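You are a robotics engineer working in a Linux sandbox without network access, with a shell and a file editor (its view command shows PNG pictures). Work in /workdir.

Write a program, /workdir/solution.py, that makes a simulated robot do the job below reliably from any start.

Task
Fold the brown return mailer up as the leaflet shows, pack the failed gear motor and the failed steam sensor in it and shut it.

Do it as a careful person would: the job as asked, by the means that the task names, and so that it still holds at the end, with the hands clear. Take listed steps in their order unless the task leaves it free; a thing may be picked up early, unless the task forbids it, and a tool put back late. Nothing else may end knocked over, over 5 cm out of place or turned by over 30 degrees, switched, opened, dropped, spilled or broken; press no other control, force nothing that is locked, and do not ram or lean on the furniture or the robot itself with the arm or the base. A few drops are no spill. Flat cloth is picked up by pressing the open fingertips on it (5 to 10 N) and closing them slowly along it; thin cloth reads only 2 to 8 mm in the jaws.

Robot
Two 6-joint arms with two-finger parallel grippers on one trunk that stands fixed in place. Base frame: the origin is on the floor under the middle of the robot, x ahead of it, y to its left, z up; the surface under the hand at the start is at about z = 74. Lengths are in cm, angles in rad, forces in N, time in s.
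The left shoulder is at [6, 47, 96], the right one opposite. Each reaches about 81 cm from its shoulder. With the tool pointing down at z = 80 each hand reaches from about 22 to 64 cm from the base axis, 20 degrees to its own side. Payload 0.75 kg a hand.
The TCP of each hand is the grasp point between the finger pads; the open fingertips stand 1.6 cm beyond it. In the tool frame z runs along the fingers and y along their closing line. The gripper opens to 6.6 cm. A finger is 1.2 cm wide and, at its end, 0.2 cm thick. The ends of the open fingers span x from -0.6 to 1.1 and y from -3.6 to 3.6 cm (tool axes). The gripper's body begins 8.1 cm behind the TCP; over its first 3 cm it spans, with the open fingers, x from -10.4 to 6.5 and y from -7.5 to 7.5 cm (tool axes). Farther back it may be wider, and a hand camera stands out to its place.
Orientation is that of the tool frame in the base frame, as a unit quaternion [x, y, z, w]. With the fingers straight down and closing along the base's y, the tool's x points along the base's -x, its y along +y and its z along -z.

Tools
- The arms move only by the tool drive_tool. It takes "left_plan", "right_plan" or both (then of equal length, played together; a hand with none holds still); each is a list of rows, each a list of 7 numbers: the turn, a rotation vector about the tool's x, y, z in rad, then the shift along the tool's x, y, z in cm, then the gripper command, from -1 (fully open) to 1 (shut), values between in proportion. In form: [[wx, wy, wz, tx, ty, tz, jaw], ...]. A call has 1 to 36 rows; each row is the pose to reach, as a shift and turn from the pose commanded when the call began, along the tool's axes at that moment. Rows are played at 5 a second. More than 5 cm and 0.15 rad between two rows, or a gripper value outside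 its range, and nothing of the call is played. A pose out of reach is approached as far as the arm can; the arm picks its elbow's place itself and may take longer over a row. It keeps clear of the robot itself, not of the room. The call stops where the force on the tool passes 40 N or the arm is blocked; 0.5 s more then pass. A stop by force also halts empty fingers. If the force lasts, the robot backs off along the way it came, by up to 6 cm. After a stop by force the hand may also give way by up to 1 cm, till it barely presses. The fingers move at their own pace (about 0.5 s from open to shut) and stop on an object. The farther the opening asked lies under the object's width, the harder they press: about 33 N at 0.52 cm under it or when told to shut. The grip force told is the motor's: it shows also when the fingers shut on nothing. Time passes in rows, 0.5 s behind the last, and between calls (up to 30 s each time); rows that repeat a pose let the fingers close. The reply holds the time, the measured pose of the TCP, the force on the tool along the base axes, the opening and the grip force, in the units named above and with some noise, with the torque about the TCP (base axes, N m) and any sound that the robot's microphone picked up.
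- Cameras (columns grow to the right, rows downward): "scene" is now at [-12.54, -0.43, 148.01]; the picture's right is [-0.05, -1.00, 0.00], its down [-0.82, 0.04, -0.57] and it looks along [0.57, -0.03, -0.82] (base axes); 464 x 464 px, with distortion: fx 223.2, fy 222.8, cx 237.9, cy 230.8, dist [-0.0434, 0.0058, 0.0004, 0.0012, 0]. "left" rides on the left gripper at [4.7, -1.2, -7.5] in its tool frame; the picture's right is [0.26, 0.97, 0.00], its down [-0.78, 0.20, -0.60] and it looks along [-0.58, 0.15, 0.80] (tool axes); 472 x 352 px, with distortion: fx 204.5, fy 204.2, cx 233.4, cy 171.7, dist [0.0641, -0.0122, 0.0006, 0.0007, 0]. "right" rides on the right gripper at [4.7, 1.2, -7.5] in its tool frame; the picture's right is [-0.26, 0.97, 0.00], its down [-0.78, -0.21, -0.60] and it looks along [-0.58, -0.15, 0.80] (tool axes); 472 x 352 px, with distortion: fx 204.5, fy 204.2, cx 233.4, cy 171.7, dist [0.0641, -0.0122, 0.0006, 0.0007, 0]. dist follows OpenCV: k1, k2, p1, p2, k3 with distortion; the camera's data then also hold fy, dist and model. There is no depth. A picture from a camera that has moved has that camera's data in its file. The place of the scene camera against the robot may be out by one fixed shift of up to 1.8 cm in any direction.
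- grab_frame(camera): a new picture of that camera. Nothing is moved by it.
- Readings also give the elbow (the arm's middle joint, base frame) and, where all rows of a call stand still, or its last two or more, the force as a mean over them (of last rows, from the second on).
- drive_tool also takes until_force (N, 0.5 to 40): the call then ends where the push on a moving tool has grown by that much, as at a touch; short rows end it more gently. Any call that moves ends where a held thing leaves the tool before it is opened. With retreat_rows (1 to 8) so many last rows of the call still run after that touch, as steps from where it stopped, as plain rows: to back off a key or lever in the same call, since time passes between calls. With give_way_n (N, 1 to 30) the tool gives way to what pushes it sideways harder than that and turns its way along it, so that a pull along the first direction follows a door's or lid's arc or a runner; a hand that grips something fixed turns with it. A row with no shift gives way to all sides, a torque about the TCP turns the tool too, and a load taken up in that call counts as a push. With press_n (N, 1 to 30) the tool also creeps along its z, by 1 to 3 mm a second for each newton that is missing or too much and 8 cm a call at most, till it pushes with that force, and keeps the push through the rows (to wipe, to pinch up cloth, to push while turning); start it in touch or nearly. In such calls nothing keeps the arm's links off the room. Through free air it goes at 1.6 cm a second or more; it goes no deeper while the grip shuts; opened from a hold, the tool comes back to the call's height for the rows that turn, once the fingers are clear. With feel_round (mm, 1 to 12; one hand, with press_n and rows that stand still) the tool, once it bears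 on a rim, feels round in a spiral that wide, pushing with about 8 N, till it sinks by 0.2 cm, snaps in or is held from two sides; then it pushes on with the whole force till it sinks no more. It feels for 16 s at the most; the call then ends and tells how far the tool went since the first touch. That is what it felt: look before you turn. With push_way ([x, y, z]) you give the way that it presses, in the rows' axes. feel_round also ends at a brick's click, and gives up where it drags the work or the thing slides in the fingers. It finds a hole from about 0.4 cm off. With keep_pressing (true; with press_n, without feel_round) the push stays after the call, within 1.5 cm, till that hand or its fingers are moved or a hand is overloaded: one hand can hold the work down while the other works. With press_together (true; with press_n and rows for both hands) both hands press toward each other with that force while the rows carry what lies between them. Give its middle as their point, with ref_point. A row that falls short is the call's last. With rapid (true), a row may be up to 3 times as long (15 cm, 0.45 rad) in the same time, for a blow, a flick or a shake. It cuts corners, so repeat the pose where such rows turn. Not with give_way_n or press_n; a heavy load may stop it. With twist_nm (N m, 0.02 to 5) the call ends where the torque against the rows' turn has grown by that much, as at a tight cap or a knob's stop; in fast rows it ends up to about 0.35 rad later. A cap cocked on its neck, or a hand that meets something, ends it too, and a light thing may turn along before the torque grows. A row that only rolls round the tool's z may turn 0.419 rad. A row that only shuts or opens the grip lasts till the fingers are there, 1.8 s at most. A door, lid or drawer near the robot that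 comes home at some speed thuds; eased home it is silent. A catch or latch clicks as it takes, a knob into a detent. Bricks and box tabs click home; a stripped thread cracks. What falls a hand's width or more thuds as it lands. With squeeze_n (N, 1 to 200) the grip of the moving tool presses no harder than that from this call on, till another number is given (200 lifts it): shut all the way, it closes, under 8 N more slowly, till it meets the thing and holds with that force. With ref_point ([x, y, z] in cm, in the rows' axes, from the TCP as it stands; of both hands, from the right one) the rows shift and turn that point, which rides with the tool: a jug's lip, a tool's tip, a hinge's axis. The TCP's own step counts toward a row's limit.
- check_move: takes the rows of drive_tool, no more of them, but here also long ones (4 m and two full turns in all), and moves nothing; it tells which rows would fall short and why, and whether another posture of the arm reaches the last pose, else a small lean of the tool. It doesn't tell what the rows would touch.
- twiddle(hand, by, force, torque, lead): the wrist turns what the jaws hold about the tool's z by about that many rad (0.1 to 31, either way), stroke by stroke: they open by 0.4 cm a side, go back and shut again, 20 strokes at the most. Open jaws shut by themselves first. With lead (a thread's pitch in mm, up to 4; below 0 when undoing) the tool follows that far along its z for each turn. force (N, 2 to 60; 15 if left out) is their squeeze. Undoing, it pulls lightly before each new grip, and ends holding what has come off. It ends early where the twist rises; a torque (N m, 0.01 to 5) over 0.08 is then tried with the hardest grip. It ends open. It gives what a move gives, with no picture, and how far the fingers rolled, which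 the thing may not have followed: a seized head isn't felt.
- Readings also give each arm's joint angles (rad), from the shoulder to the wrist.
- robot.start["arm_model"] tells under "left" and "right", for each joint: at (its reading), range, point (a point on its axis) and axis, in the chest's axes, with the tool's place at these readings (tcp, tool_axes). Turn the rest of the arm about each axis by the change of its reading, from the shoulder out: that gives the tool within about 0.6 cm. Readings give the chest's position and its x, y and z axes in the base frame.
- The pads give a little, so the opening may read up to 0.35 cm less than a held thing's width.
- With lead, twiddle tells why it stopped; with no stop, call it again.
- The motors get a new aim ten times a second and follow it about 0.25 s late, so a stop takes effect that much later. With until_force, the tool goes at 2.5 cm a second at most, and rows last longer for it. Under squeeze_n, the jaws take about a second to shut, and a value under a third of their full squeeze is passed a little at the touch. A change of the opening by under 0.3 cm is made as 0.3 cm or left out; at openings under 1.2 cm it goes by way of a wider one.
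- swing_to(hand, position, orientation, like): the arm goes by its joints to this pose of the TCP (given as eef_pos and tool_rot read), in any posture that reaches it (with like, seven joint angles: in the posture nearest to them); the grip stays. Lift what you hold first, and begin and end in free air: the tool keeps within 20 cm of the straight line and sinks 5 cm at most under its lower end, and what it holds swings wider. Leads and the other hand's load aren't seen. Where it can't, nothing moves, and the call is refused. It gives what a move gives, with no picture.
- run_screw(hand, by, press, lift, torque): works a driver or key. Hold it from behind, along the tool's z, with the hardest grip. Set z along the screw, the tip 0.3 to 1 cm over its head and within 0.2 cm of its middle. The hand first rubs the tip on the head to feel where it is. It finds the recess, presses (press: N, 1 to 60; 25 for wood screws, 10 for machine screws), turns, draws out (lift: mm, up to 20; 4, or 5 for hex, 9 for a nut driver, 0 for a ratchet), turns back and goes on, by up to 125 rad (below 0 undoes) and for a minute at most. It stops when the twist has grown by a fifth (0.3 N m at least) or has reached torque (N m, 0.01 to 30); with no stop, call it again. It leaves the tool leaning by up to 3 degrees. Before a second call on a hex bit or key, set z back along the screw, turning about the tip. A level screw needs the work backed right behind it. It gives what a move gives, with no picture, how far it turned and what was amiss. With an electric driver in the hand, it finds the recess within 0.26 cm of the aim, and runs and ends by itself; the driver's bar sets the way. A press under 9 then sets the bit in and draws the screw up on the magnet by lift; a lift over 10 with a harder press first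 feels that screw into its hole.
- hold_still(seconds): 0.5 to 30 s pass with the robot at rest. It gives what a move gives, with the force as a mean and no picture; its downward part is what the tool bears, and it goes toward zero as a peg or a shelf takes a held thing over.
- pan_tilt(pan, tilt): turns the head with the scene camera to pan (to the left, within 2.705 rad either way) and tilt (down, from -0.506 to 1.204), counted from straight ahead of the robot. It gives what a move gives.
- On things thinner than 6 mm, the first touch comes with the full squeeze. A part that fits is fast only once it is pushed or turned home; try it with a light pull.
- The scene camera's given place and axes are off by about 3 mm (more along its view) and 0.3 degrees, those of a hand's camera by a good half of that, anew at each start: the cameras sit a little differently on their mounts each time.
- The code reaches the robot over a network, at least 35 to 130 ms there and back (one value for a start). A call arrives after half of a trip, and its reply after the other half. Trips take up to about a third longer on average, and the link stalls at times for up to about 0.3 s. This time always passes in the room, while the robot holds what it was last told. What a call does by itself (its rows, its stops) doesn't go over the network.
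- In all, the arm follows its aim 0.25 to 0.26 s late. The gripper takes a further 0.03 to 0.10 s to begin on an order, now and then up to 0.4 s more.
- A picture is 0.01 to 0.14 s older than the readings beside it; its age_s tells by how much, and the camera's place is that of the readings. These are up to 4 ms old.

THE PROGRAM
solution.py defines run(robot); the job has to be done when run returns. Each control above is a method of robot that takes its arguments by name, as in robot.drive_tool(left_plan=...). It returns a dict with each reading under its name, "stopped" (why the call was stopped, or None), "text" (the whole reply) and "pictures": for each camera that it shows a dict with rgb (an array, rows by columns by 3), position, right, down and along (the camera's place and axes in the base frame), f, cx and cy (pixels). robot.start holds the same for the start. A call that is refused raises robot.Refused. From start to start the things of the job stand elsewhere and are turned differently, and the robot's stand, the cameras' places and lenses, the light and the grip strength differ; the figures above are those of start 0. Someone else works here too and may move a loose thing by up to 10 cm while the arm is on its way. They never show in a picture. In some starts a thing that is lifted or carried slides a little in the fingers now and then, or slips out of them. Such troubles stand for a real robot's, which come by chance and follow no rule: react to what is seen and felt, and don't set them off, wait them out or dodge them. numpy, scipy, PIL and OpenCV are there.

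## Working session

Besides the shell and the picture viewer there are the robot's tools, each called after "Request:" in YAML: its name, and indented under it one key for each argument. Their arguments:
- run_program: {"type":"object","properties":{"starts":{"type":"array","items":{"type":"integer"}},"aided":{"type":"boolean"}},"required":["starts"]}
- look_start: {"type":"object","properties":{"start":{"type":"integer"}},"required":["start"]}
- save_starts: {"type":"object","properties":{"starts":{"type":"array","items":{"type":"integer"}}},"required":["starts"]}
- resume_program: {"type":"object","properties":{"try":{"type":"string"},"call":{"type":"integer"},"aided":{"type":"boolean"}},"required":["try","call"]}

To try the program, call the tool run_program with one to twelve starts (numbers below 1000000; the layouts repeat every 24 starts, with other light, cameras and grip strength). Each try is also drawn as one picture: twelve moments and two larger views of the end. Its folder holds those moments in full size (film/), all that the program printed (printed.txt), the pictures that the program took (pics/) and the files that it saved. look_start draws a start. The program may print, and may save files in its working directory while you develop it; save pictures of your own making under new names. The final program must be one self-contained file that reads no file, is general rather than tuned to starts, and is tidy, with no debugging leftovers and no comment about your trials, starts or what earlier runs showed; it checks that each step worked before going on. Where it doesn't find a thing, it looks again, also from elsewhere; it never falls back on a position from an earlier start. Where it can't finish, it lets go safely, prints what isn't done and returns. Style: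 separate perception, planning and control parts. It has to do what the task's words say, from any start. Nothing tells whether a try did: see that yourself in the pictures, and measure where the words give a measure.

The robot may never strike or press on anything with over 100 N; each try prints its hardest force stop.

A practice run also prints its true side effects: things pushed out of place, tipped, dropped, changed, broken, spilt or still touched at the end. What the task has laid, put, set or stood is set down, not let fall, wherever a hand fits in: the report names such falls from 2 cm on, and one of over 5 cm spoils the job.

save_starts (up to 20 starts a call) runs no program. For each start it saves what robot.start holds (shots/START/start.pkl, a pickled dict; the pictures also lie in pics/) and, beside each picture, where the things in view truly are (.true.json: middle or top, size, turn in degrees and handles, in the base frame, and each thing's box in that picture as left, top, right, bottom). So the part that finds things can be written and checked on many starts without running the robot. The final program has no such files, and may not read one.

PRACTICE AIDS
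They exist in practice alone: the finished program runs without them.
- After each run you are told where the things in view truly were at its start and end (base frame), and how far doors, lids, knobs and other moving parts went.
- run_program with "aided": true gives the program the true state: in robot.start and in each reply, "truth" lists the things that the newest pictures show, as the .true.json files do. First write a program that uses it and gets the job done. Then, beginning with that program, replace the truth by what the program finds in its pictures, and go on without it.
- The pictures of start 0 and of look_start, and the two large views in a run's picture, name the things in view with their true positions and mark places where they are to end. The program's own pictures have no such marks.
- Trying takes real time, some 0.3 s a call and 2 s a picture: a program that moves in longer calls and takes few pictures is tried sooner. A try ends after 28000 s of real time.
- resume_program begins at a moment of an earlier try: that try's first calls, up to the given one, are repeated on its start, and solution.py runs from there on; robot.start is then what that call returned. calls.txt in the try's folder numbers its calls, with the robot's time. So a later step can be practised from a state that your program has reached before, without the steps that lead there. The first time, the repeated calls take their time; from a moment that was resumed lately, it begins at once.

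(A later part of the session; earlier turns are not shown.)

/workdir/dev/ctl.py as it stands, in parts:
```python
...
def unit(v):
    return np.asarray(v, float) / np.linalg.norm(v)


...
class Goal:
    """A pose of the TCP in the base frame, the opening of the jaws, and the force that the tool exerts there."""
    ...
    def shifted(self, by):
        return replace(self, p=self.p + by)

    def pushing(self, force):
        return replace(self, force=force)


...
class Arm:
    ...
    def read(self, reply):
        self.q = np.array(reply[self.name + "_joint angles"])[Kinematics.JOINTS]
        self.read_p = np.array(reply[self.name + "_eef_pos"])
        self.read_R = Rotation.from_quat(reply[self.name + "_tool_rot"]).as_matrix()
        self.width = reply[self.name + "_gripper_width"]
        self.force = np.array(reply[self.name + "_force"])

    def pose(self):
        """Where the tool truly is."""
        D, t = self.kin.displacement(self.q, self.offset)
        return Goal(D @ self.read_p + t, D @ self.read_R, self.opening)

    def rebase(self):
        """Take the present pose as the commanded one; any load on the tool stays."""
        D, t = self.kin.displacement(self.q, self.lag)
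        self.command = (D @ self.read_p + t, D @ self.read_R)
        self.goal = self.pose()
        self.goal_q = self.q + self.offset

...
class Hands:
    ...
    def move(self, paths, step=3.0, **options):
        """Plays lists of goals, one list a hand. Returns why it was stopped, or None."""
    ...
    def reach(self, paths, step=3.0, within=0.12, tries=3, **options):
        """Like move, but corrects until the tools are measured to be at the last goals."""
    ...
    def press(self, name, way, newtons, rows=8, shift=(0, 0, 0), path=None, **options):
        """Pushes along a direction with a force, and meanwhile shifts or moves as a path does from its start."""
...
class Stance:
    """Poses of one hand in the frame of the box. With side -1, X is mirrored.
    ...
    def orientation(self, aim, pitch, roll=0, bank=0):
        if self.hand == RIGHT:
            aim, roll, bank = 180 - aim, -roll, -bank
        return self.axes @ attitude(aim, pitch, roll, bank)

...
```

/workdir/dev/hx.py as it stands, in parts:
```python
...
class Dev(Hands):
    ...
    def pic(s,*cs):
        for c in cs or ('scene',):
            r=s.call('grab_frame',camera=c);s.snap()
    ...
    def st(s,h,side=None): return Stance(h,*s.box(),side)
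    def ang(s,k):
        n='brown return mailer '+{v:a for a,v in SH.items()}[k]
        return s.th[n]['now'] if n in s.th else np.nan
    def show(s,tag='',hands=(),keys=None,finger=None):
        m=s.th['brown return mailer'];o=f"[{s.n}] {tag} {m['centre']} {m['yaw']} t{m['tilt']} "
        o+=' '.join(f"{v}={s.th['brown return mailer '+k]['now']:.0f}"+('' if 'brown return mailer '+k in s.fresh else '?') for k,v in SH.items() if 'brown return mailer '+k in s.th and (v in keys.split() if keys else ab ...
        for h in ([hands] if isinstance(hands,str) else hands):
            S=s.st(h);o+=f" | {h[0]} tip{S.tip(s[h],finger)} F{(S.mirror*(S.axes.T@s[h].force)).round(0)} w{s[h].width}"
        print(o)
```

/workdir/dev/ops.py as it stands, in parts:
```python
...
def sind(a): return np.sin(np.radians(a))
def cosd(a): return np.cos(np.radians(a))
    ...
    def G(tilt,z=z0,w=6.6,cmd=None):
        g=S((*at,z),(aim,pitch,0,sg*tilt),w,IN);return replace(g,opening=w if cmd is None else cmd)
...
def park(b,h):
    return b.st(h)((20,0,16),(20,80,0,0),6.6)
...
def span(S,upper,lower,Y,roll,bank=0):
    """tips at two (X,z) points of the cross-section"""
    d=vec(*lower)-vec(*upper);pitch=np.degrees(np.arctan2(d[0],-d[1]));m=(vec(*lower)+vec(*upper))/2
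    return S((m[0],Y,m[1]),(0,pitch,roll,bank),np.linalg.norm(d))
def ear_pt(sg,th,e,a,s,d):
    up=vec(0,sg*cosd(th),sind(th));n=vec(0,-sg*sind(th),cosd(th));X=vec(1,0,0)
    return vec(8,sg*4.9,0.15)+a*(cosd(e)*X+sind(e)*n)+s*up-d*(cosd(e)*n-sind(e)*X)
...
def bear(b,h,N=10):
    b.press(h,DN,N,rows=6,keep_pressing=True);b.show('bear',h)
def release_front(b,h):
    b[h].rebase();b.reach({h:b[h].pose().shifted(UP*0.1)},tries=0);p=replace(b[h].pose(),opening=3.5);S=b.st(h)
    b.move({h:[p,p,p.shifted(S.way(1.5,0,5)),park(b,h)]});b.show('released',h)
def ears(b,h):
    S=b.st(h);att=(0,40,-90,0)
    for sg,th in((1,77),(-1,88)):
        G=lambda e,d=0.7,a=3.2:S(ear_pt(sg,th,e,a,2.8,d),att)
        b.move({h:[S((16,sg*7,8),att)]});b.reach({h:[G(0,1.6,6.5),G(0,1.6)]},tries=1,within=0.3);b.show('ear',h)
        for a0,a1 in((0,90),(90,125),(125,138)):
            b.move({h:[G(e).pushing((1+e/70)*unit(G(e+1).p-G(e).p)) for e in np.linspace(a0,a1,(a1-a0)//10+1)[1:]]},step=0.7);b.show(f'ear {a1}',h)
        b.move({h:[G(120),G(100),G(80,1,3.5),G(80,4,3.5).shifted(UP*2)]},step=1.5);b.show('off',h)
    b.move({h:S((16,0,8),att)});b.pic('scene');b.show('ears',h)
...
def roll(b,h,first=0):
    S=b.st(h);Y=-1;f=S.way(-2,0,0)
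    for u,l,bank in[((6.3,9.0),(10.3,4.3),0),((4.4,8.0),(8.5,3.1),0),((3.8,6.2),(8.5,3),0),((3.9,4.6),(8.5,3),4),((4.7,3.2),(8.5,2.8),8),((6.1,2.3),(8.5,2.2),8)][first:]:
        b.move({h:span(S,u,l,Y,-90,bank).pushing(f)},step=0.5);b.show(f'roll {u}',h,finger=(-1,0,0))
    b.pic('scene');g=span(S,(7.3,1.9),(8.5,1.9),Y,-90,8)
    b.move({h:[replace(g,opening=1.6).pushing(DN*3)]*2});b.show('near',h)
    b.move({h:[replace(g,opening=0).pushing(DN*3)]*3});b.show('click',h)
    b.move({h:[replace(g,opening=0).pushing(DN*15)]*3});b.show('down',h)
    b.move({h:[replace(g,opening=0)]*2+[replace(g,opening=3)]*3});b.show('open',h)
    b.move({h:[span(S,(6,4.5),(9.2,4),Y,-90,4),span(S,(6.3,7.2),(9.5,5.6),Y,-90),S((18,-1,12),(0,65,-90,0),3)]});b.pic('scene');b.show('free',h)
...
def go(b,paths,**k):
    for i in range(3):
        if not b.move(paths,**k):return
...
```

```bash
/workdir/dev/lg
```

```text
/workdir/runs/057_start23
snap (260.2, (34.66, 20.47, 90.4), (33.96, -8.46, 78.42)) (260.2, (34.67, 20.46, 90.39), (33.94, -8.46, 78.42)) 172
[173] bear [35.8, 0.6, 74.1] -90.0 t0 F=88 B=64 lfe=80 rfe=90 lbe=64? rbe=90 ro=90 rt=68 ri=112 | r tip[ 7.94 -1.34  3.16] F[ 7. -6. 18.] w0.85
[176] grip [35.8, 0.6, 74.1] -90.0 t0 F=88 B=64 lfe=80 rfe=90 lbe=64 rbe=90 ro=90 rt=68 ri=112 | l tip[5.26 7.69 5.87] F[ 4. -7.  3.] w0.22
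[177] upright 70 [35.7, 0.7, 74.1] -89.0 t0 F=87 B=68 L=2 lfe=80 rfe=90 lbe=64 rbe=90 ro=90 rt=68 ri=112 | l tip[5.29 7.22 6.02] F[-7. 13.  5.] w0.22
[178] upright 76 [35.5, 0.9, 74.1] -87.0 t0 F=87 B=68 L=7 lfe=80 rfe=90 lbe=64 rbe=90 ro=90 rt=68 ri=112 | l tip[5.18 7.13 6.07] F[-7. 13.  4.] w0.22
[179] upright 82 [35.3, 1.0, 74.1] -86.0 t0 F=87 B=69 L=12 lfe=80 rfe=90 lbe=64 rbe=90 ro=90 rt=68 ri=112 | l tip[5.21 7.05 6.08] F[-6. 13.  3.] w0.22
[180] upright 88 [35.1, 1.1, 74.1] -85.0 t0 F=87 B=69 L=17 lfe=80 rfe=90 lbe=64 rbe=90 ro=90 rt=67 ri=113 | l tip[5.18 6.93 6.11] F[-6. 13.  3.] w0.3
[181] upright 94 [35.0, 1.1, 74.1] -84.0 t0 F=87 B=69 L=23 lfe=80? rfe=90 lbe=64 rbe=90 ro=90 rt=66 ri=113 | l tip[5.3  6.81 6.13] F[-5. 14.  2.] w0.3
[182] upright 100 [34.8, 1.2, 74.1] -83.0 t0 F=87 B=70 L=30 lfe=80? rfe=90 lbe=64 rbe=90 ro=90 rt=65 ri=115 | l tip[5.27 6.76 6.14] F[-4. 13.  3.] w0.33
[183] pushed [34.8, 1.2, 74.1] -83.0 t0 F=87 B=70 L=30 lfe=80 rfe=90 lbe=64 rbe=90? ro=90 rt=65 ri=115 | r tip[ 7.99 -1.3   3.15] F[ 7. -5. 16.] w0.96
[184] w 1.6 [33.9, 0.7, 74.1] -84.0 t0 F=82 B=70 L=30 lfe=79 rfe=90 lbe=64 rbe=90? ro=90 rt=58 ri=114 | r tip[ 7.83 -0.71  2.18] F[ 1. -2.  3.] w1.55
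[185] w 0 [33.9, 0.7, 74.1] -84.0 t0 F=82 B=71 L=30 lfe=79 rfe=90 lbe=64 rbe=90? ro=90 rt=60 ri=120 | r tip[ 8.05 -0.64  2.1 ] F[ 1. -3.  7.] w0.96
[186] w 2.4 [33.9, 0.7, 74.1] -84.0 t0 F=82 B=71 L=30 lfe=79 rfe=89 lbe=64 rbe=90? ro=90 rt=55 ri=114 | r tip[ 8.01 -0.64  2.09] F[ 0. -2.  3.] w2.48
[187] w 0 [33.7, 0.6, 74.1] -84.0 t0 F=82 B=71 L=30 lfe=79 rfe=90 lbe=64 rbe=90? ro=90 rt=58 ri=121 | r tip[ 8.04 -0.5   2.  ] F[ 5. -4.  5.] w0.96
[188] hard [33.7, 0.6, 74.1] -84.0 t0 F=82 B=71 L=30 lfe=79 rfe=90 lbe=64 rbe=90? ro=90 rt=59 ri=121 | r tip[ 8.03 -0.49  2.  ] F[ 3. -3.  7.] w0.93
```

```bash
cd /workdir; cat >> dev/ops.py <<'E'
def lid_pose(S,B,lean=0,w=0,back=0,X=5.6,be=30,up=0.9):
    th=B-lean;r=up+back*sind(be)
    return S((X+back*cosd(be),4.9+5.78*cosd(B)+r*cosd(th),0.15+5.78*sind(B)+r*sind(th)),(0,be,0,th-90),w)
def grip_lid(b,h,to=80):
    S=b.st(h);th=b.ang('B');G=lambda th,w=0,back=0:lid_pose(S,th,0,w,back)
    b.reach({h:[G(th,3.5,13),G(th,3.5,7.5)]},tries=1,within=0.3);b.reach({h:G(th,3.5)},tries=1,within=0.2);b.move({h:[G(th)]*2});b.show('grip',h)
    b.move({h:[G(x) for x in np.linspace(th,to,4)[1:]]});b.reach({h:G(to)},tries=1);b.show('upright',h)
    b.mem['grip']=G(to)
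def span3(S,U,Lw,aim):
    """upper and lower fingertip, fingers pointing along aim"""
    U,Lw=vec(*U),vec(*Lw);c=unit(Lw-U);hz=vec(-cosd(aim),sind(aim),0)
    p=np.arctan2(-(hz@c),-c[2]);z=S.way(*(hz*np.cos(p)-UP*np.sin(p)));y=S.way(*c)
    y*=np.sign(y@S.orientation(0,45,-90)[:,1]);R=np.c_[np.cross(y,z),y,z]
    return Goal(S.origin+S.way(*(U+Lw)/2)-TIP_AHEAD*z,R,np.linalg.norm(Lw-U))
def raise_side(b,h,Y=-1):
    o=OTHER[h];S=b.st(h);att=(0,40,-90,0);G=lambda x,z,y=Y:S((x,y,z),att)
    b.move({h:G(23,5)});b[o].rebase();g=b.mem['grip'];b.reach({o:g.shifted(UP*2)},tries=1);b.show('lifted',o)
    b.reach({h:G(21.5,1.0)},tries=1);b.move({h:[G(21,0.6),G(19.0,0.6)]},step=0.5);b.show('under',h)
    b.move({h:G(18.5,1.5),o:g},step=0.5);b.move({o:g.pushing(DN*7)});b.show('down',o)
    b.move({h:[G(x,z) for x,z in((17.2,4.5),(14.8,7.2),(11.8,8.8),(8.5,9.2))]},step=1);b.show(f'up',h)
def square_back(b,o):
    S=b.st(o);f=DN*8
    b.move({o:[lid_pose(S,B,l).pushing(f+S.way(0,-k,0)) for B,l,k in((84,3,1),(92,10,2),(102,20,4))]},step=0.5);b.show('at stop',o)
    t=S.tip(b[o]);S2=Stance(o,S.origin+S.way(0,t[1]-(4.9+5.78*cosd(96)+0.9*cosd(82)),0),S.axes)
    b.move({o:lid_pose(S2,89,12).pushing(f+S.way(0,-1,0))},step=0.3);b.show('square',o)
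    b.mem['assume']={'back':90,'lid':-12}
def corner(b,h):
    S=b.st(h);f=S.way(-2,0,0);fy=S.way(-1.5,2.5,0);u=(-1,0,1)
    P=[((7.0,-2.6,9.0),(10.5,-3.6,4.6),5,f),((6.6,-3.2,8.8),(9.3,-7.0,4.3),20,f),((6.3,-3.0,8.6),(7.3,-7.0,4.0),22,f),((6.2,-2.2,8.6),(7.3,-5.5,3.9),22,fy),
       ((4.8,-2.2,7.8),(7.3,-5.5,3.4),22,fy),((4.4,-2.6,6.2),(7.3,-5.5,2.8),20,fy),((4.6,-3.0,5.0),(7.3,-5.5,2.3),18,fy+DN*2),
       ((4.6,-3.2,5.0),(9.3,-5.8,2.3),8,f+DN*2),((4.5,-2.6,4.8),(9.2,-3.5,2.5),0,f+DN*2)]
    for U,Lw,a,F in P:
        go(b,{h:span3(S,U,Lw,a).pushing(F)},step=0.5);b.show(f'corner {U} {Lw} lower {S.tip(b[h],(1,-1,-1))}',h,finger=u)
def roll(b,h,Y=-1.5,first=0):
    S=b.st(h);f=S.way(-2,0,0)
    for u,l,bank in[((4.3,4.3),(8.5,3.0),6),((5.0,3.3),(8.5,3.0),13),((6.1,2.9),(8.5,2.9),16),((7.1,2.8),(8.5,2.8),16)][first:]:
        go(b,{h:span(S,u,l,Y,-90,bank).pushing(f)},step=0.5);b.show(f'roll {u}',h,finger=(-1,0,0))
    g=replace(span(S,(7.5,2.8),(8.5,2.8),Y,-90,16),opening=0)
    go(b,{h:[g]*3});b.show('click',h);b.pic('scene')
    go(b,{h:[replace(g,opening=3)]*3});b.show('open',h)
E
cat > solution.py <<'E'
import sys; sys.path.insert(0,'/workdir/dev')
from ops import *
def run(robot):
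    b=Dev(robot,23)
    bear(b,L)
    grip_lid(b,R_,72);release_front(b,L);b.show('rel',R_)
    raise_side(b,L,-1);square_back(b,R_)
    if hx.DRY:b.mem['assume'].update({'left outer':90,'left front ear':90,'left back ear':90,'front':80})
    corner(b,L);roll(b,L)
E
dev/pre 049 145
```

```text
   watch 150 right: lid/f:-0.1@1.0 back/f:-0.1@1.0 right wing/f:-0.1@2.0
   watch 151 right: lid/f:-0.5@1.0 right wing/f:-1.3@3.0 back/f:-0.1@1.0
   watch 152 right: right wing/f:-1.3@1.0 lid/f:-0.0@1.0 back/f:0.2@1.0
   watch 153 left: front/f:-0.2@1.0
   watch 156 right: right wing/f:-1.1@0.5
   watch 158 left: TABLE:0.1@1.0 left inner/f:0.1@1.5
   watch 159 right: right wing/f:-1.3@1.0 lid/f:-0.0@1.0 back/f:0.2@1.0
   watch 160 right: right wing/f:-1.3@1.0 lid/f:-0.0@1.0 back/f:0.2@1.0
   watch 162 right: right wing/f:0.2@1.0 right back ear/f:0.2@3.0
   watch 164 left: left inner/f:-0.7@1.0
   watch 165 left: left inner/f:-0.8@1.0
   watch 166 left: left inner/f:-0.8@1.0
   watch 167 left: left inner/f:-0.8@1.0 front/f:-0.3@1.0 left front ear/f:-0.3@1.0 left outer/f:0.0@1.0
   watch 168 left: left inner/f:-1.1@1.0 front/f:-0.3@1.0 left front ear/f:-0.3@1.0 left outer/f:-0.1@1.0
   watch 169 left: left inner/f:-1.3@1.0 front/f:-0.3@1.0 left front ear/f:-0.3@1.0 left outer/f:-0.1@1.0
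   watch 170 left: left inner/f:-1.3@1.0 front/f:-0.3@1.0 left front ear/f:-0.3@1.0 left outer/f:-0.1@1.0
   watch 171 left: left inner/f:-0.8@1.0
   watch 172 left: left inner/f:-0.4@0.5
   watch 173 left: left outer/f:-0.0@1.0 left inner/B:0.0@1.0 left front ear/f:0.3@1.0
   watch 174 left: left inner/B:-0.6@1.0 left outer/f:0.0@1.0
   watch 175 left: left inner/B:-0.7@1.0 left outer/f:0.0@1.0 left top/f:0.2@1.0 left inner/f:0.3@1.0
   watch 176 left: left inner/B:-0.8@1.0 left outer/f:0.0@1.0 left top/f:0.2@1.0 left inner/f:0.3@1.0
   watch 177 left: left inner/B:-0.8@1.0 left outer/f:-0.4@1.0 left top/f:-0.3@1.0 left inner/f:-0.2@1.0 left front ear/f:-0.1@1.0
   watch 179 left: left inner/B:-0.8@1.0
time 271.7
```

Request:
resume_program:
  try: "049_start23"
  call: 145
  aided: true

```text
start 23: the program ran to its end; ended at 282 s after 36 calls; force stops 0; side effects: wr box lid is still touched; wr box left inner is still touched; picture: runs/058_start23/film.png
truly, at the start (base frame, cm): brown return mailer middle [35.1, -1.9, 74.1], turned -82.0 degrees; failed gear motor middle [39.5, 29.3, 74.9], turned -104.0 degrees; brown return mailer inside top [35.5, -1.9, 74.3], turned -82.0 degrees; failed steam sensor middle [30.6, -28.9, 74.9], turned -89.0 degrees; brown return mailer right inner wall middle [37.6, -19.4, 74.1], turned to -0.0 degrees (shut 90.0, open 0.0); brown return mailer right wall top middle [37.2, -16.2, 74.1], turned to -0.0 degrees (shut 90.0, open 0.0); brown return mailer right outer wall middle [36.7, -13.0, 74.1], turned to -0.0 degrees (shut 90.0, open 0.0); brown return mailer right front ear middle [29.0, -13.0, 74.1], turned to -0.0 degrees (shut 90.0, open 0.0); brown return mailer right back ear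 middle [44.1, -10.8, 74.1], turned to 0.0 degrees (shut 90.0, open 0.0); brown return mailer left inner wall middle [32.6, 15.5, 74.1], turned to -0.0 degrees (shut 90.0, open 0.0); brown return mailer left wall top middle [33.0, 12.4, 74.1], turned to -0.0 degrees (shut 90.0, open 0.0); brown return mailer left outer wall middle [33.5, 9.2, 74.1], turned to -0.0 degrees (shut 90.0, open 0.0); brown return mailer left front ear middle [26.1, 7.0, 74.1], turned to -0.0 degrees (shut 90.0, open 0.0); brown return mailer left back ear middle [41.2, 9.2, 74.1], turned to 0.0 degrees (shut 90.0, open 0.0); brown return mailer right lid wing middle [51.7, -8.9, 74.1], turned to 0.0 degrees (shut 90.0, open 0.0); brown return mailer front wall middle [27.4, -3.0, 74.1], turned to 0.0 degrees (shut 90.0, open 0.0)
truly, at the end (base frame, cm): brown return mailer middle [35.0, -1.2, 74.2], turned -91.0 degrees; failed gear motor middle [39.5, 29.3, 74.9], turned -104.0 degrees; brown return mailer inside top [35.4, -1.2, 74.3], turned -91.0 degrees; failed steam sensor middle [30.6, -28.9, 74.9], turned -89.0 degrees; brown return mailer left front ear middle [32.0, 6.9, 77.2], turned to 89.1 degrees (shut 90.0, open 0.0); brown return mailer left inner wall middle [35.2, 5.8, 77.5], turned to 94.4 degrees (shut 90.0, open 0.0); brown return mailer left wall top middle [35.2, 7.0, 80.1], turned to 68.4 degrees (shut 90.0, open 0.0); brown return mailer right lid wing middle [41.4, -10.6, 84.6], turned to 0.2 degrees (shut 90.0, open 0.0); brown return mailer right back ear middle [38.1, -9.9, 77.1], turned to 71.3 degrees (shut 90.0, open 0.0); brown return mailer left back ear middle [38.3, 6.8, 77.1], turned to 89.2 degrees (shut 90.0, open 0.0); brown return mailer lid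 middle [41.6, -1.3, 84.6], turned to -4.0 degrees (shut 90.0, open 0.0); brown return mailer back wall middle [40.3, -1.3, 77.0], turned to 82.8 degrees (shut 90.0, open 0.0); brown return mailer front wall middle [29.7, -1.1, 77.0], turned to 81.4 degrees (shut 90.0, open 0.0); brown return mailer right front ear middle [31.6, -9.4, 77.2], turned to 80.9 degrees (shut 90.0, open 0.0); brown return mailer right outer wall middle [34.8, -12.4, 74.2], turned to 0.7 degrees (shut 90.0, open 0.0); brown return mailer right wall top middle [34.7, -15.7, 74.2], turned to 0.1 degrees (shut 90.0, open 0.0)
truly, parts that move: brown return mailer right inner wall turns from 90 (shut) to 0 (open) degrees: -0 at the start, -0 to -0 on the way, -0 at the end; brown return mailer right wall top turns from 90 (shut) to 0 (open) degrees: -0 at the start, -0 to 0.1 on the way, 0.1 at the end; brown return mailer right outer wall turns from 90 (shut) to 0 (open) degrees: -0 at the start, -0 to 0.7 on the way, 0.7 at the end; brown return mailer right front ear turns from 90 (shut) to 0 (open) degrees: -0 at the start, -0 to 81 on the way, 80.9 at the end; brown return mailer right back ear turns from 90 (shut) to 0 (open) degrees: 0 at the start, 0 to 71.4 on the way, 71.3 at the end; brown return mailer left inner wall turns from 90 (shut) to 0 (open) degrees: -0 at the start, -0 to 110.6 on the way, 94.4 at the end; brown return mailer left wall top turns from 90 (shut) to 0 (open) degrees: -0 at the start, -0 to 87.8 on the way, 68.4 at the end; brown return mailer left outer wall turns from 90 (shut) to 0 (open) degrees: -0 at the start, -0.2 to 90.4 on the way, 88.7 at the end
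```

```bash
/workdir/dev/lg
```

```text
/workdir/runs/058_start23
snap (226.2, (29.34, 3.37, 79.02), (35.44, -21.25, 83.5)) (226.2, (29.34, 3.37, 79.02), (35.44, -21.25, 83.5)) 145
[146] bear [34.9, 0.1, 74.1] -90.0 t0 F=89 B=63 lfe=80 rfe=81 lbe=64 rbe=71 | l tip[ 2.13 -4.97  4.  ] F[ 6. -2. 10.] w0.22
[150] grip [34.9, 0.0, 74.1] -90.0 t0 F=89 B=63 lfe=80 rfe=81 lbe=64 rbe=71 | r tip[5.43 7.98 6.16] F[ 4. -5.  3.] w0.18
[152] upright [34.9, 0.0, 74.1] -90.0 t0 F=89 B=72 lfe=80 rfe=81 lbe=64 rbe=71 | r tip[5.47 6.99 6.58] F[-5.  8. -4.] w0.18
[154] released [35.0, -0.1, 74.2] -91.0 t0 F=80 B=72 lfe=80? rfe=81 lbe=64 rbe=71 | l tip[19.97 -0.73 15.41] F[-0.  1. -4.] w6.55
[154] rel [35.0, -0.1, 74.2] -91.0 t0 F=80 B=72 lfe=80? rfe=81 lbe=64 rbe=71 | r tip[5.36 7.01 6.59] F[-3.  5. -4.] w0.18
[157] lifted [34.9, 0.0, 75.8] -91.0 t4 F=80? B=69 lfe=80? rfe=81 lbe=64? rbe=71 | r tip[5.32 6.92 8.63] F[-4.  7. -6.] w0.18
[160] under [35.4, -0.5, 75.8] -91.0 t4 F=80? B=69 lfe=80 rfe=81 lbe=64? rbe=71 | l tip[20.08 -1.06  0.45] F[ 6. -3.  4.] w0.0
[162] down [35.8, -0.8, 74.2] -90.0 t0 F=80? B=72 L=1 lfe=80 rfe=81 lbe=64? rbe=71 lo=4 lt=7 li=7 | r tip[5.38 6.93 6.58] F[ 6. -2. 10.] w0.18
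[163] up [35.6, -0.7, 74.1] -90.0 t0 F=80? B=71 L=2 lfe=83 rfe=81 lbe=80 rbe=71 lo=66 lt=33 li=13 | l tip[ 9.44 -1.24  9.03] F[ 3. -4.  3.] w0.0
[164] at stop [34.8, -1.0, 74.2] -90.0 t0 F=80? B=93 L=-8 lfe=83 rfe=81 lbe=88 rbe=71 lo=68 lt=28 li=11 | r tip[5.43 4.68 6.88] F[-3. 10.  5.] w0.18
[165] square [34.7, -1.0, 74.2] -90.0 t0 F=80? B=85 L=-6 lfe=83 rfe=81 lbe=86 rbe=71 lo=68 lt=27 li=11 | r tip[5.39 5.55 6.87] F[ 1. -3. 10.] w0.18
[166] corner (7.0, -2.6, 9.0) (10.5, -3.6, 4.6) lower [10.52 -3.49  4.67] [34.7, -1.0, 74.1] -90.0 t0 F=80? B=85 L=-6 lfe=88 rfe=81 lbe=89 rbe=71 lo=85 lt=29 li=11 | l tip[ 6.98 -2.52  9.12] F[1. 2. 3.] w5.77
[167] corner (6.6, -3.2, 8.8) (9.3, -7.0, 4.3) lower [ 9.4  -6.99  4.28] [34.7, -1.0, 74.1] -90.0 t0 F=78 B=85 L=-6 lfe=90 rfe=81 lbe=90 rbe=71 lo=90 lt=28 li=10 | l tip[ 6.69 -3.25  8.81] F[-2.  2. -4.] w6.47
[168] corner (6.3, -3.0, 8.6) (7.3, -7.0, 4.0) lower [ 7.29 -7.18  3.95] [34.7, -1.0, 74.1] -90.0 t0 F=78 B=85 L=-6 lfe=90 rfe=81 lbe=90 rbe=71 lo=90 lt=32 li=12 | l tip[ 6.21 -3.25  8.6 ] F[-0.  1.  4.] w6.18
[169] corner (6.2, -2.2, 8.6) (7.3, -5.5, 3.9) lower [ 7.34 -5.27  4.02] [34.7, -1.0, 74.2] -90.0 t0 F=89 B=85 L=-5 lfe=90 rfe=81 lbe=90 rbe=71 lo=90 lt=30 li=11 | l tip[ 6.29 -1.97  8.77] F[ 3. -4.  5.] w5.88
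[170] corner (4.8, -2.2, 7.8) (7.3, -5.5, 3.4) lower [ 7.45 -5.03  3.61] [34.7, -1.0, 74.1] -90.0 t0 F=93 B=84 L=-5 lfe=90 rfe=81 lbe=90 rbe=71 lo=90 lt=46 li=16 | l tip[ 5.13 -1.78  7.93] F[ 4. -2. -2.] w5.88
[171] corner (4.4, -2.6, 6.2) (7.3, -5.5, 2.8) lower [ 7.42 -5.03  3.19] [34.7, -1.0, 74.1] -90.0 t0 F=93 B=84 L=-5 lfe=90 rfe=81 lbe=90 rbe=71 lo=90 lt=68 li=20 | l tip[ 4.63 -2.18  6.59] F[ 7. -4.  6.] w5.25
[172] corner (4.6, -3.0, 5.0) (7.3, -5.5, 2.3) lower [ 7.52 -5.    2.27] [34.9, -1.1, 74.1] -91.0 t0 F=87 B=84 L=-5 lfe=90 rfe=81 lbe=90 rbe=71 lo=90 lt=80 li=38 | l tip[ 4.9  -2.74  5.01] F[ 4. -3.  5.] w4.59
[173] corner (4.6, -3.2, 5.0) (9.3, -5.8, 2.3) lower [ 9.29 -5.83  2.08] [34.9, -1.1, 74.1] -91.0 t0 F=82 B=84 L=-4 lfe=88 rfe=81 lbe=89 rbe=71 lo=86 lt=82 li=36 | l tip[ 4.61 -3.48  4.85] F[ 3. -2.  1.] w6.07
[174] corner (4.5, -2.6, 4.8) (9.2, -3.5, 2.5) lower [ 9.06 -3.99  2.3 ] [34.9, -1.1, 74.1] -91.0 t0 F=82 B=84 L=-4 lfe=89 rfe=81 lbe=89 rbe=71 lo=87 lt=83 li=38 | l tip[ 4.46 -3.46  4.54] F[ 4. -4.  4.] w5.22
[175] roll (4.3, 4.3) [34.9, -1.1, 74.2] -91.0 t0 F=82 B=83 L=-4 lfe=92 rfe=81 lbe=89 rbe=71 lo=90 lt=86 li=39 | l tip[ 4.33 -2.41  4.03] F[ 7. -6.  3.] w4.25
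[176] roll (5.0, 3.3) [35.0, -1.1, 74.2] -91.0 t0 F=82 B=83 L=-4 lfe=93 rfe=81 lbe=90 rbe=71 lo=90 lt=87 li=54 | l tip[ 4.97 -2.14  3.16] F[ 9. -6.  2.] w3.4
[177] roll (6.1, 2.9) [35.0, -1.2, 74.1] -91.0 t0 F=82 B=83 L=-4 lfe=93 rfe=81 lbe=90 rbe=71 lo=90 lt=88 li=72 | l tip[ 6.15 -1.92  2.85] F[ 8. -5.  4.] w2.26
[178] roll (7.1, 2.8) [35.0, -1.2, 74.1] -91.0 t0 F=82 B=83 L=-4 lfe=90 rfe=81 lbe=90 rbe=71 lo=90 lt=76 li=94 | l tip[ 6.84 -1.93  2.86] F[-5.  1. -1.] w1.52
[179] click [35.0, -1.2, 74.1] -91.0 t0 F=82 B=83 L=-4 lfe=90 rfe=81 lbe=90 rbe=71 lo=90 lt=69 li=111 | l tip[ 7.96 -1.9   2.89] F[-7.  2.  0.] w0.81
[181] open [35.0, -1.2, 74.2] -91.0 t0 F=81 B=83 L=-4 lfe=89 rfe=81 lbe=89 rbe=71 lo=89 lt=68 li=94 | l tip[ 7.94 -1.9   2.9 ] F[ 2. -0.  1.] w3.03
```

```bash
cd /workdir; cat > solution.py <<'E'
import sys; sys.path.insert(0,'/workdir/dev')
from ops import *
def run(robot):
    b=Dev(robot,23);h=L;S=b.st(h);Y=-1.5
    for w,z in((1.9,2.7),(1.55,2.4),(1.22,2.1),(1.22,1.8),(0.9,1.5),(0.9,1.2)):
        go(b,{h:[span(S,(8.5-w,z),(8.5,z),Y,-90,16).pushing(DN*4)]*2},step=0.2);b.show(f'w {w}',h,finger=(-1,0,0))
    b.pic('scene',h)
    g=span(S,(6,1.5),(9,1.5),Y,-90,16)
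    go(b,{h:[g]*3});b.show('open',h)
    b.pic('scene',h)
E
dev/pre 058 177
```

```text
   watch 178 left: left inner/f:-0.2@1.0 left outer/f:0.0@1.0 left top/f:0.3@1.0
   watch 179 left: left inner/f:-0.4@1.0 left outer/f:0.0@1.0 left top/f:0.3@1.0 front/f:0.3@1.0
   watch 180 left: left inner/f:-0.5@1.0 left outer/f:0.0@1.0 front/f:0.1@1.0 left top/f:0.3@1.0
   watch 181 left: left inner/f:-0.5@1.0 front/f:-0.1@1.0 left outer/f:0.0@1.0
   watch 182 left: left inner/f:-0.7@1.0 front/f:-0.2@1.0 left outer/f:0.0@1.0 left front ear/f:0.0@2.0 left top/f:0.2@1.0
   watch 183 left: left inner/f:-0.7@2.0 front/f:-0.4@1.0 left outer/f:0.0@1.0 left front ear/f:0.0@2.0 left top/f:0.2@1.0
   watch 186 left: front/f:-0.2@1.0 left inner/f:-0.1@2.0
time 284.90000000000015
```

Request:
resume_program:
  try: "058_start23"
  call: 177
  aided: true

```text
start 23: the program ran to its end; ended at 289 s after 12 calls; force stops 0; side effects: wr box lid is still touched; wr box front is still touched; picture: runs/059_start23/film.png
truly, at the start (base frame, cm): brown return mailer middle [35.1, -1.9, 74.1], turned -82.0 degrees; failed gear motor middle [39.5, 29.3, 74.9], turned -104.0 degrees; brown return mailer inside top [35.5, -1.9, 74.3], turned -82.0 degrees; failed steam sensor middle [30.6, -28.9, 74.9], turned -89.0 degrees; brown return mailer right inner wall middle [37.6, -19.4, 74.1], turned to -0.0 degrees (shut 90.0, open 0.0); brown return mailer right wall top middle [37.2, -16.2, 74.1], turned to -0.0 degrees (shut 90.0, open 0.0); brown return mailer right outer wall middle [36.7, -13.0, 74.1], turned to -0.0 degrees (shut 90.0, open 0.0); brown return mailer right front ear middle [29.0, -13.0, 74.1], turned to -0.0 degrees (shut 90.0, open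 0.0); brown return mailer right back ear middle [44.1, -10.8, 74.1], turned to 0.0 degrees (shut 90.0, open 0.0); brown return mailer left inner wall middle [32.6, 15.5, 74.1], turned to -0.0 degrees (shut 90.0, open 0.0); brown return mailer left wall top middle [33.0, 12.4, 74.1], turned to -0.0 degrees (shut 90.0, open 0.0); brown return mailer left outer wall middle [33.5, 9.2, 74.1], turned to -0.0 degrees (shut 90.0, open 0.0); brown return mailer left front ear middle [26.1, 7.0, 74.1], turned to -0.0 degrees (shut 90.0, open 0.0); brown return mailer left back ear middle [41.2, 9.2, 74.1], turned to 0.0 degrees (shut 90.0, open 0.0); brown return mailer right lid wing middle [51.7, -8.9, 74.1], turned to 0.0 degrees (shut 90.0, open 0.0); brown return mailer front wall middle [27.4, -3.0, 74.1], turned to 0.0 degrees (shut 90.0, open 0.0)
truly, at the end (base frame, cm): brown return mailer middle [35.1, -1.3, 74.2], turned -90.0 degrees; failed gear motor middle [39.5, 29.3, 74.9], turned -104.0 degrees; brown return mailer inside top [35.5, -1.3, 74.4], turned -90.0 degrees; failed steam sensor middle [30.6, -28.9, 74.9], turned -89.0 degrees; brown return mailer left front ear middle [32.3, 6.8, 77.1], turned to 89.4 degrees (shut 90.0, open 0.0); brown return mailer left inner wall middle [35.2, 6.4, 77.3], turned to 98.6 degrees (shut 90.0, open 0.0); brown return mailer left outer wall middle [35.2, 7.1, 77.2], turned to 89.5 degrees (shut 90.0, open 0.0); brown return mailer left wall top middle [35.3, 6.7, 80.1], turned to 80.6 degrees (shut 90.0, open 0.0); brown return mailer right lid wing middle [41.4, -10.6, 84.6], turned to 0.2 degrees (shut 90.0, open 0.0); brown return mailer left back ear middle [38.2, 6.7, 77.1], turned to 89.4 degrees (shut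 90.0, open 0.0); brown return mailer right back ear middle [38.2, -10.0, 77.1], turned to 71.3 degrees (shut 90.0, open 0.0); brown return mailer lid middle [41.4, -1.3, 84.6], turned to -5.4 degrees (shut 90.0, open 0.0); brown return mailer back wall middle [40.3, -1.3, 77.1], turned to 85.8 degrees (shut 90.0, open 0.0); brown return mailer front wall middle [30.1, -1.2, 77.2], turned to 87.7 degrees (shut 90.0, open 0.0); brown return mailer right outer wall middle [35.0, -12.5, 74.3], turned to 0.5 degrees (shut 90.0, open 0.0); brown return mailer left lid wing middle [41.5, 8.0, 84.6], turned to 0.1 degrees (shut 90.0, open 0.0)
truly, parts that move: brown return mailer right inner wall turns from 90 (shut) to 0 (open) degrees: -0 at the start, -0 to -0 on the way, -0 at the end; brown return mailer right wall top turns from 90 (shut) to 0 (open) degrees: -0 at the start, -0 to 0.1 on the way, 0.1 at the end; brown return mailer right outer wall turns from 90 (shut) to 0 (open) degrees: -0 at the start, -0 to 0.7 on the way, 0.5 at the end; brown return mailer right front ear turns from 90 (shut) to 0 (open) degrees: -0 at the start, -0 to 81 on the way, 80.9 at the end; brown return mailer right back ear turns from 90 (shut) to 0 (open) degrees: 0 at the start, 0 to 71.4 on the way, 71.3 at the end; brown return mailer left inner wall turns from 90 (shut) to 0 (open) degrees: -0 at the start, -0 to 99.3 on the way, 98.6 at the end; brown return mailer left wall top turns from 90 (shut) to 0 (open) degrees: -0 at the start, -0 to 87.8 on the way, 80.6 at the end; brown return mailer left outer wall turns from 90 (shut) to 0 (open) degrees: -0 at the start, -0.2 to 90.4 on the way, 89.5 at the end
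```

```bash
/workdir/dev/lg
```

```text
/workdir/runs/059_start23
snap (277.2, (32.78, 6.0, 78.31), (41.68, -8.51, 82.15)) (277.2, (32.81, 6.01, 78.31), (41.66, -8.53, 82.17)) 177
[178] w 1.9 [35.0, -1.2, 74.1] -91.0 t0 F=83 B=83 L=-4 lfe=92 rfe=81 lbe=90 rbe=71 lo=90 lt=88 li=76 | l tip[ 6.41 -1.9   2.69] F[-3. -0. 12.] w2.0
[179] w 1.55 [35.0, -1.2, 74.1] -91.0 t0 F=82 B=83 L=-4 lfe=90 rfe=81 lbe=90 rbe=71 lo=90 lt=80 li=87 | l tip[ 6.64 -1.9   2.73] F[ 0. -4. 17.] w1.74
[180] w 1.22 [35.0, -1.2, 74.1] -91.0 t0 F=82 B=83 L=-4 lfe=90 rfe=81 lbe=90 rbe=71 lo=90 lt=74 li=96 | l tip[ 6.87 -1.84  2.71] F[ 1. -4. 22.] w1.48
[181] w 1.22 [35.0, -1.2, 74.1] -91.0 t0 F=82 B=83 L=-4 lfe=90 rfe=81 lbe=90 rbe=71 lo=90 lt=74 li=96 | l tip[ 6.87 -1.82  2.67] F[ 4. -7. 28.] w1.48
  !! 182 ['heard: click', 'stopped in row 3 (left hand): the held thing left the tool; the commanded pose is now the measured one']
[183] w 0.9 [35.0, -1.2, 74.1] -91.0 t0 F=87 B=84 L=-5 lfe=90 rfe=81 lbe=90 rbe=71 lo=90 lt=81 li=99 | l tip[ 7.48 -1.74  2.34] F[ 14. -11.  25.] w0.81
[184] w 0.9 [35.1, -1.2, 74.1] -91.0 t0 F=87 B=84 L=-5 lfe=90 rfe=81 lbe=90 rbe=71 lo=90 lt=81 li=99 | l tip[ 7.45 -1.81  2.33] F[ 15. -11.  28.] w0.81
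[187] open [35.1, -1.3, 74.2] -90.0 t1 F=88 B=86 L=-5 lfe=89 rfe=81 lbe=89 rbe=71 lo=90 lt=81 li=99 | l tip[ 7.74 -1.18  1.49] F[ 6. -2.  2.] w3.03
```

```bash
cd /workdir; cat >> dev/ops.py <<'E'
def ear(b,h,sg,e0=0,th=88,to=142):
    S=b.st(h)
    G=lambda e,d=0.7,a=3.2:S(ear_pt(sg,th,e,a,2.2,d),(np.interp(e,(80,125),(0,18))*(sg>0),40,-90,0))
    b.move({h:G(e0,1.6,3.2).shifted(S.way(5,0,3))});b.reach({h:G(e0,1.6)},tries=1,within=0.3);b.show('ear',h)
    for a0,a1 in((e0,120),(120,to)):
        b.move({h:[G(e).pushing((1+e/70)*unit(G(e+1).p-G(e).p)) for e in np.linspace(a0,a1,(a1-a0)//10+1)[1:]]},step=0.7);b.show(f'ear {a1}',h)
    b.move({h:[G(120),G(100),G(80,1,3.5),G(80,4,3.5).shifted(UP*2)]},step=1.5);b.show('off',h)
def release_lid(b,h):
    b[h].rebase();p=replace(b[h].pose(),opening=2.5);S=b.st(h)
    b.move({h:[p,p,p.shifted(-8*p.R[:,2]),park(b,h)]});b.show('released',h)
def roll(b,h,Y=-1.5,first=0):
    S=b.st(h);f=S.way(-2,0,0)
    for u,l,bank in[((4.3,4.3),(8.5,3.0),6),((5.0,3.3),(8.5,3.0),13),((6.2,2.9),(8.5,2.9),16)][first:]:
        go(b,{h:span(S,u,l,Y,-90,bank).pushing(f)},step=0.5);b.show(f'roll {u}',h,finger=(-1,0,0))
    g=b[h].goal
    b.press(h,DN,10,rows=5,keep_pressing=True);b.show('bear',h)
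    b.press(h,DN,10,path=[g]+[replace(g,opening=w) for w in(1.9,1.5,1.2,0,0,0)],keep_pressing=True);b.show('click',h)
    leave_wall(b,h)
def leave_wall(b,h):
    b[h].rebase();p=replace(b[h].pose(),opening=2.5);S=b.st(h)
    go(b,{h:[p,p]});b.show('open',h);b.move({h:[p.shifted(UP*5),park(b,h)]});b.show('free',h)
E
cat > solution.py <<'E'
import sys; sys.path.insert(0,'/workdir/dev')
from ops import *
def run(robot):
    b=Dev(robot,23);b.mem['assume']={}
    leave_wall(b,L);release_lid(b,R_);b.pic('scene');b.show('one side')
    grip_lid(b,L,86);b.move({L:b.mem['grip'].pushing(DN*8)})
    ear(b,R_,1,65,86)
    raise_side(b,R_,-1);square_back(b,L)
    if hx.DRY:b.mem['assume'].update({'right outer':90,'right front ear':90,'right back ear':90,'front':80})
    corner(b,R_);roll(b,R_);release_lid(b,L);b.pic('scene');b.show('two sides')
E
dev/pre 059 187
```

```text
Traceback (most recent call last):
  File "/workdir/dev/dry.py", line 58, in <module>
    f=Fake(int(sys.argv[1]),float(sys.argv[2]) if len(sys.argv)>2 else None)
  File "/workdir/dev/dry.py", line 15, in __init__
    d=pickle.load(open(f'/workdir/tmp/snaps/{n}_{t:.2f}.pkl','rb'));k=[x for x in d if len(sys.argv)<4 or abs(d[x][1]-int(sys.argv[3]))<=1][-1];arms,_,th,_=d[k];s.start['time']=k[0]
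                                                                      ~~~~~~~~~~~~~~~~~~~~~~~~~~~~~~~~~~~~~~~~~~~~~~~~~~~~~~~~~~~~~~~~~~~~~^^^^
IndexError: list index out of range
```

```bash
cd /workdir; tail -6 runs/059_start23/calls.txt; python - <<'E'
s=open('dev/dry.py').read()
s=s.replace("k=[x for x in d if len(sys.argv)<4 or abs(d[x][1]-int(sys.argv[3]))<=1][-1];","k=min(list(d)[::-1],key=lambda x:abs(d[x][1]-int(sys.argv[3])) if len(sys.argv)>3 else 0);")
open('dev/dry.py','w').write(s)
E
dev/pre 059 187
```

```text
184 287.2 s drive_tool
185 287.3 s grab_frame
186 287.4 s grab_frame
187 288.7 s drive_tool
188 288.8 s grab_frame
189 288.9 s grab_frame
   watch 190 left: front/f:-0.4@1.0
   watch 191 left: front/f:0.3@0.2
   watch 192 right: right wing/B:0.2@1.0
   watch 195 left: left top/f:0.2@1.0 left inner/f:0.2@1.0
   watch 196 left: left wing/f:-0.4@1.0 lid/f:-0.3@2.0 back/f:-0.1@1.0 left top/f:0.1@1.0 left inner/f:0.1@1.0
   watch 197 left: left wing/f:-0.4@3.0 lid/f:-0.3@3.0 back/f:-0.1@1.0 left top/f:0.1@3.0 left inner/f:0.1@3.0
   watch 198 left: left wing/f:-0.4@1.0 lid/f:-0.3@1.0 back/f:-0.1@1.0 left top/f:0.1@1.0 left inner/f:0.1@1.0
   watch 199 left: left wing/f:-0.4@1.0 lid/f:-0.3@1.0 back/f:-0.1@1.0 left top/f:0.1@1.0 left inner/f:0.1@1.0
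   watch 202 right: right back ear/f:-0.7@4.0 right front ear/f:-0.1@5.0
   watch 203 right: right back ear/f:-0.8@2.0 right front ear/f:-0.3@1.0
   watch 204 right: right back ear/f:-0.7@1.0 right front ear/f:-0.1@1.0
   watch 206 left: left wing/f:-0.7@0.3 lid/f:-0.6@1.0 left top/f:-0.3@0.3 left inner/f:-0.3@0.3 back/f:-0.3@0.3
   watch 208 right: TABLE:0.1@1.0 right inner/f:0.1@1.5
   watch 209 left: left wing/f:-0.5@0.5 lid/f:-0.5@0.5 back/f:-0.1@1.0 left top/f:0.1@1.0 left inner/f:0.1@1.0
   watch 210 left: left wing/f:-0.4@1.0 lid/f:-0.3@1.0 back/f:-0.1@1.0 left top/f:0.1@1.0 left inner/f:0.1@1.0
   watch 212 left: lid/f:-0.6@2.0 left wing/f:-1.2@3.0 back/f:-0.1@1.0 left top/f:-0.2@3.0 left inner/f:-0.2@3.0 left outer/f:0.0@3.0
   watch 213 left: left wing/f:-0.3@1.0 left inner/f:-0.1@1.0 left top/f:-0.1@1.0 left outer/f:0.0@1.0 left back ear/f:0.2@1.0
   watch 214 right: right inner/f:-0.6@1.0
   watch 215 right: right inner/f:-0.8@1.0
   watch 216 right: right inner/f:-0.8@1.0
   watch 217 right: right inner/f:-0.8@1.0 front/f:-0.3@1.0 right front ear/f:-0.3@1.0 right outer/f:0.0@1.0
   watch 218 right: right inner/f:-1.1@1.0 front/f:-0.3@1.0 right front ear/f:-0.3@1.0 right outer/f:-0.1@1.0
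   watch 219 right: right inner/f:-1.3@1.0 front/f:-0.3@1.0 right front ear/f:-0.3@1.0 right outer/f:-0.1@1.0
   watch 220 right: right inner/f:-1.3@1.0 front/f:-0.3@1.0 right front ear/f:-0.3@1.0 right outer/f:-0.1@1.0
   watch 221 right: right inner/f:-0.8@1.0
   watch 222 right: right inner/f:-0.4@0.5
   watch 223 right: right outer/f:0.0@1.0 right inner/B:0.0@1.0 right front ear/f:0.3@1.0
   watch 224 right: right inner/B:-0.6@1.0 right outer/f:0.0@1.0
   watch 225 right: right inner/B:-0.7@1.0 right outer/f:0.0@1.0 right top/f:0.2@1.0 right inner/f:0.3@1.0
   watch 228 right: right inner/B:-0.9@1.0 right outer/f:-0.3@1.0 right top/f:-0.2@1.0 right inner/f:-0.1@1.0 right front ear/f:-0.1@1.0
   watch 229 right: right outer/f:-0.3@0.5 right top/f:-0.3@0.5 right inner/f:-0.6@1.3 right front ear/f:-0.1@0.2
   watch 230 left: left wing/f:-1.1@1.0 left outer/f:-0.6@1.0 left top/f:-0.6@1.0 left back ear/f:-0.5@1.0 left inner/f:-0.5@1.0
time 350.0999999999999
```

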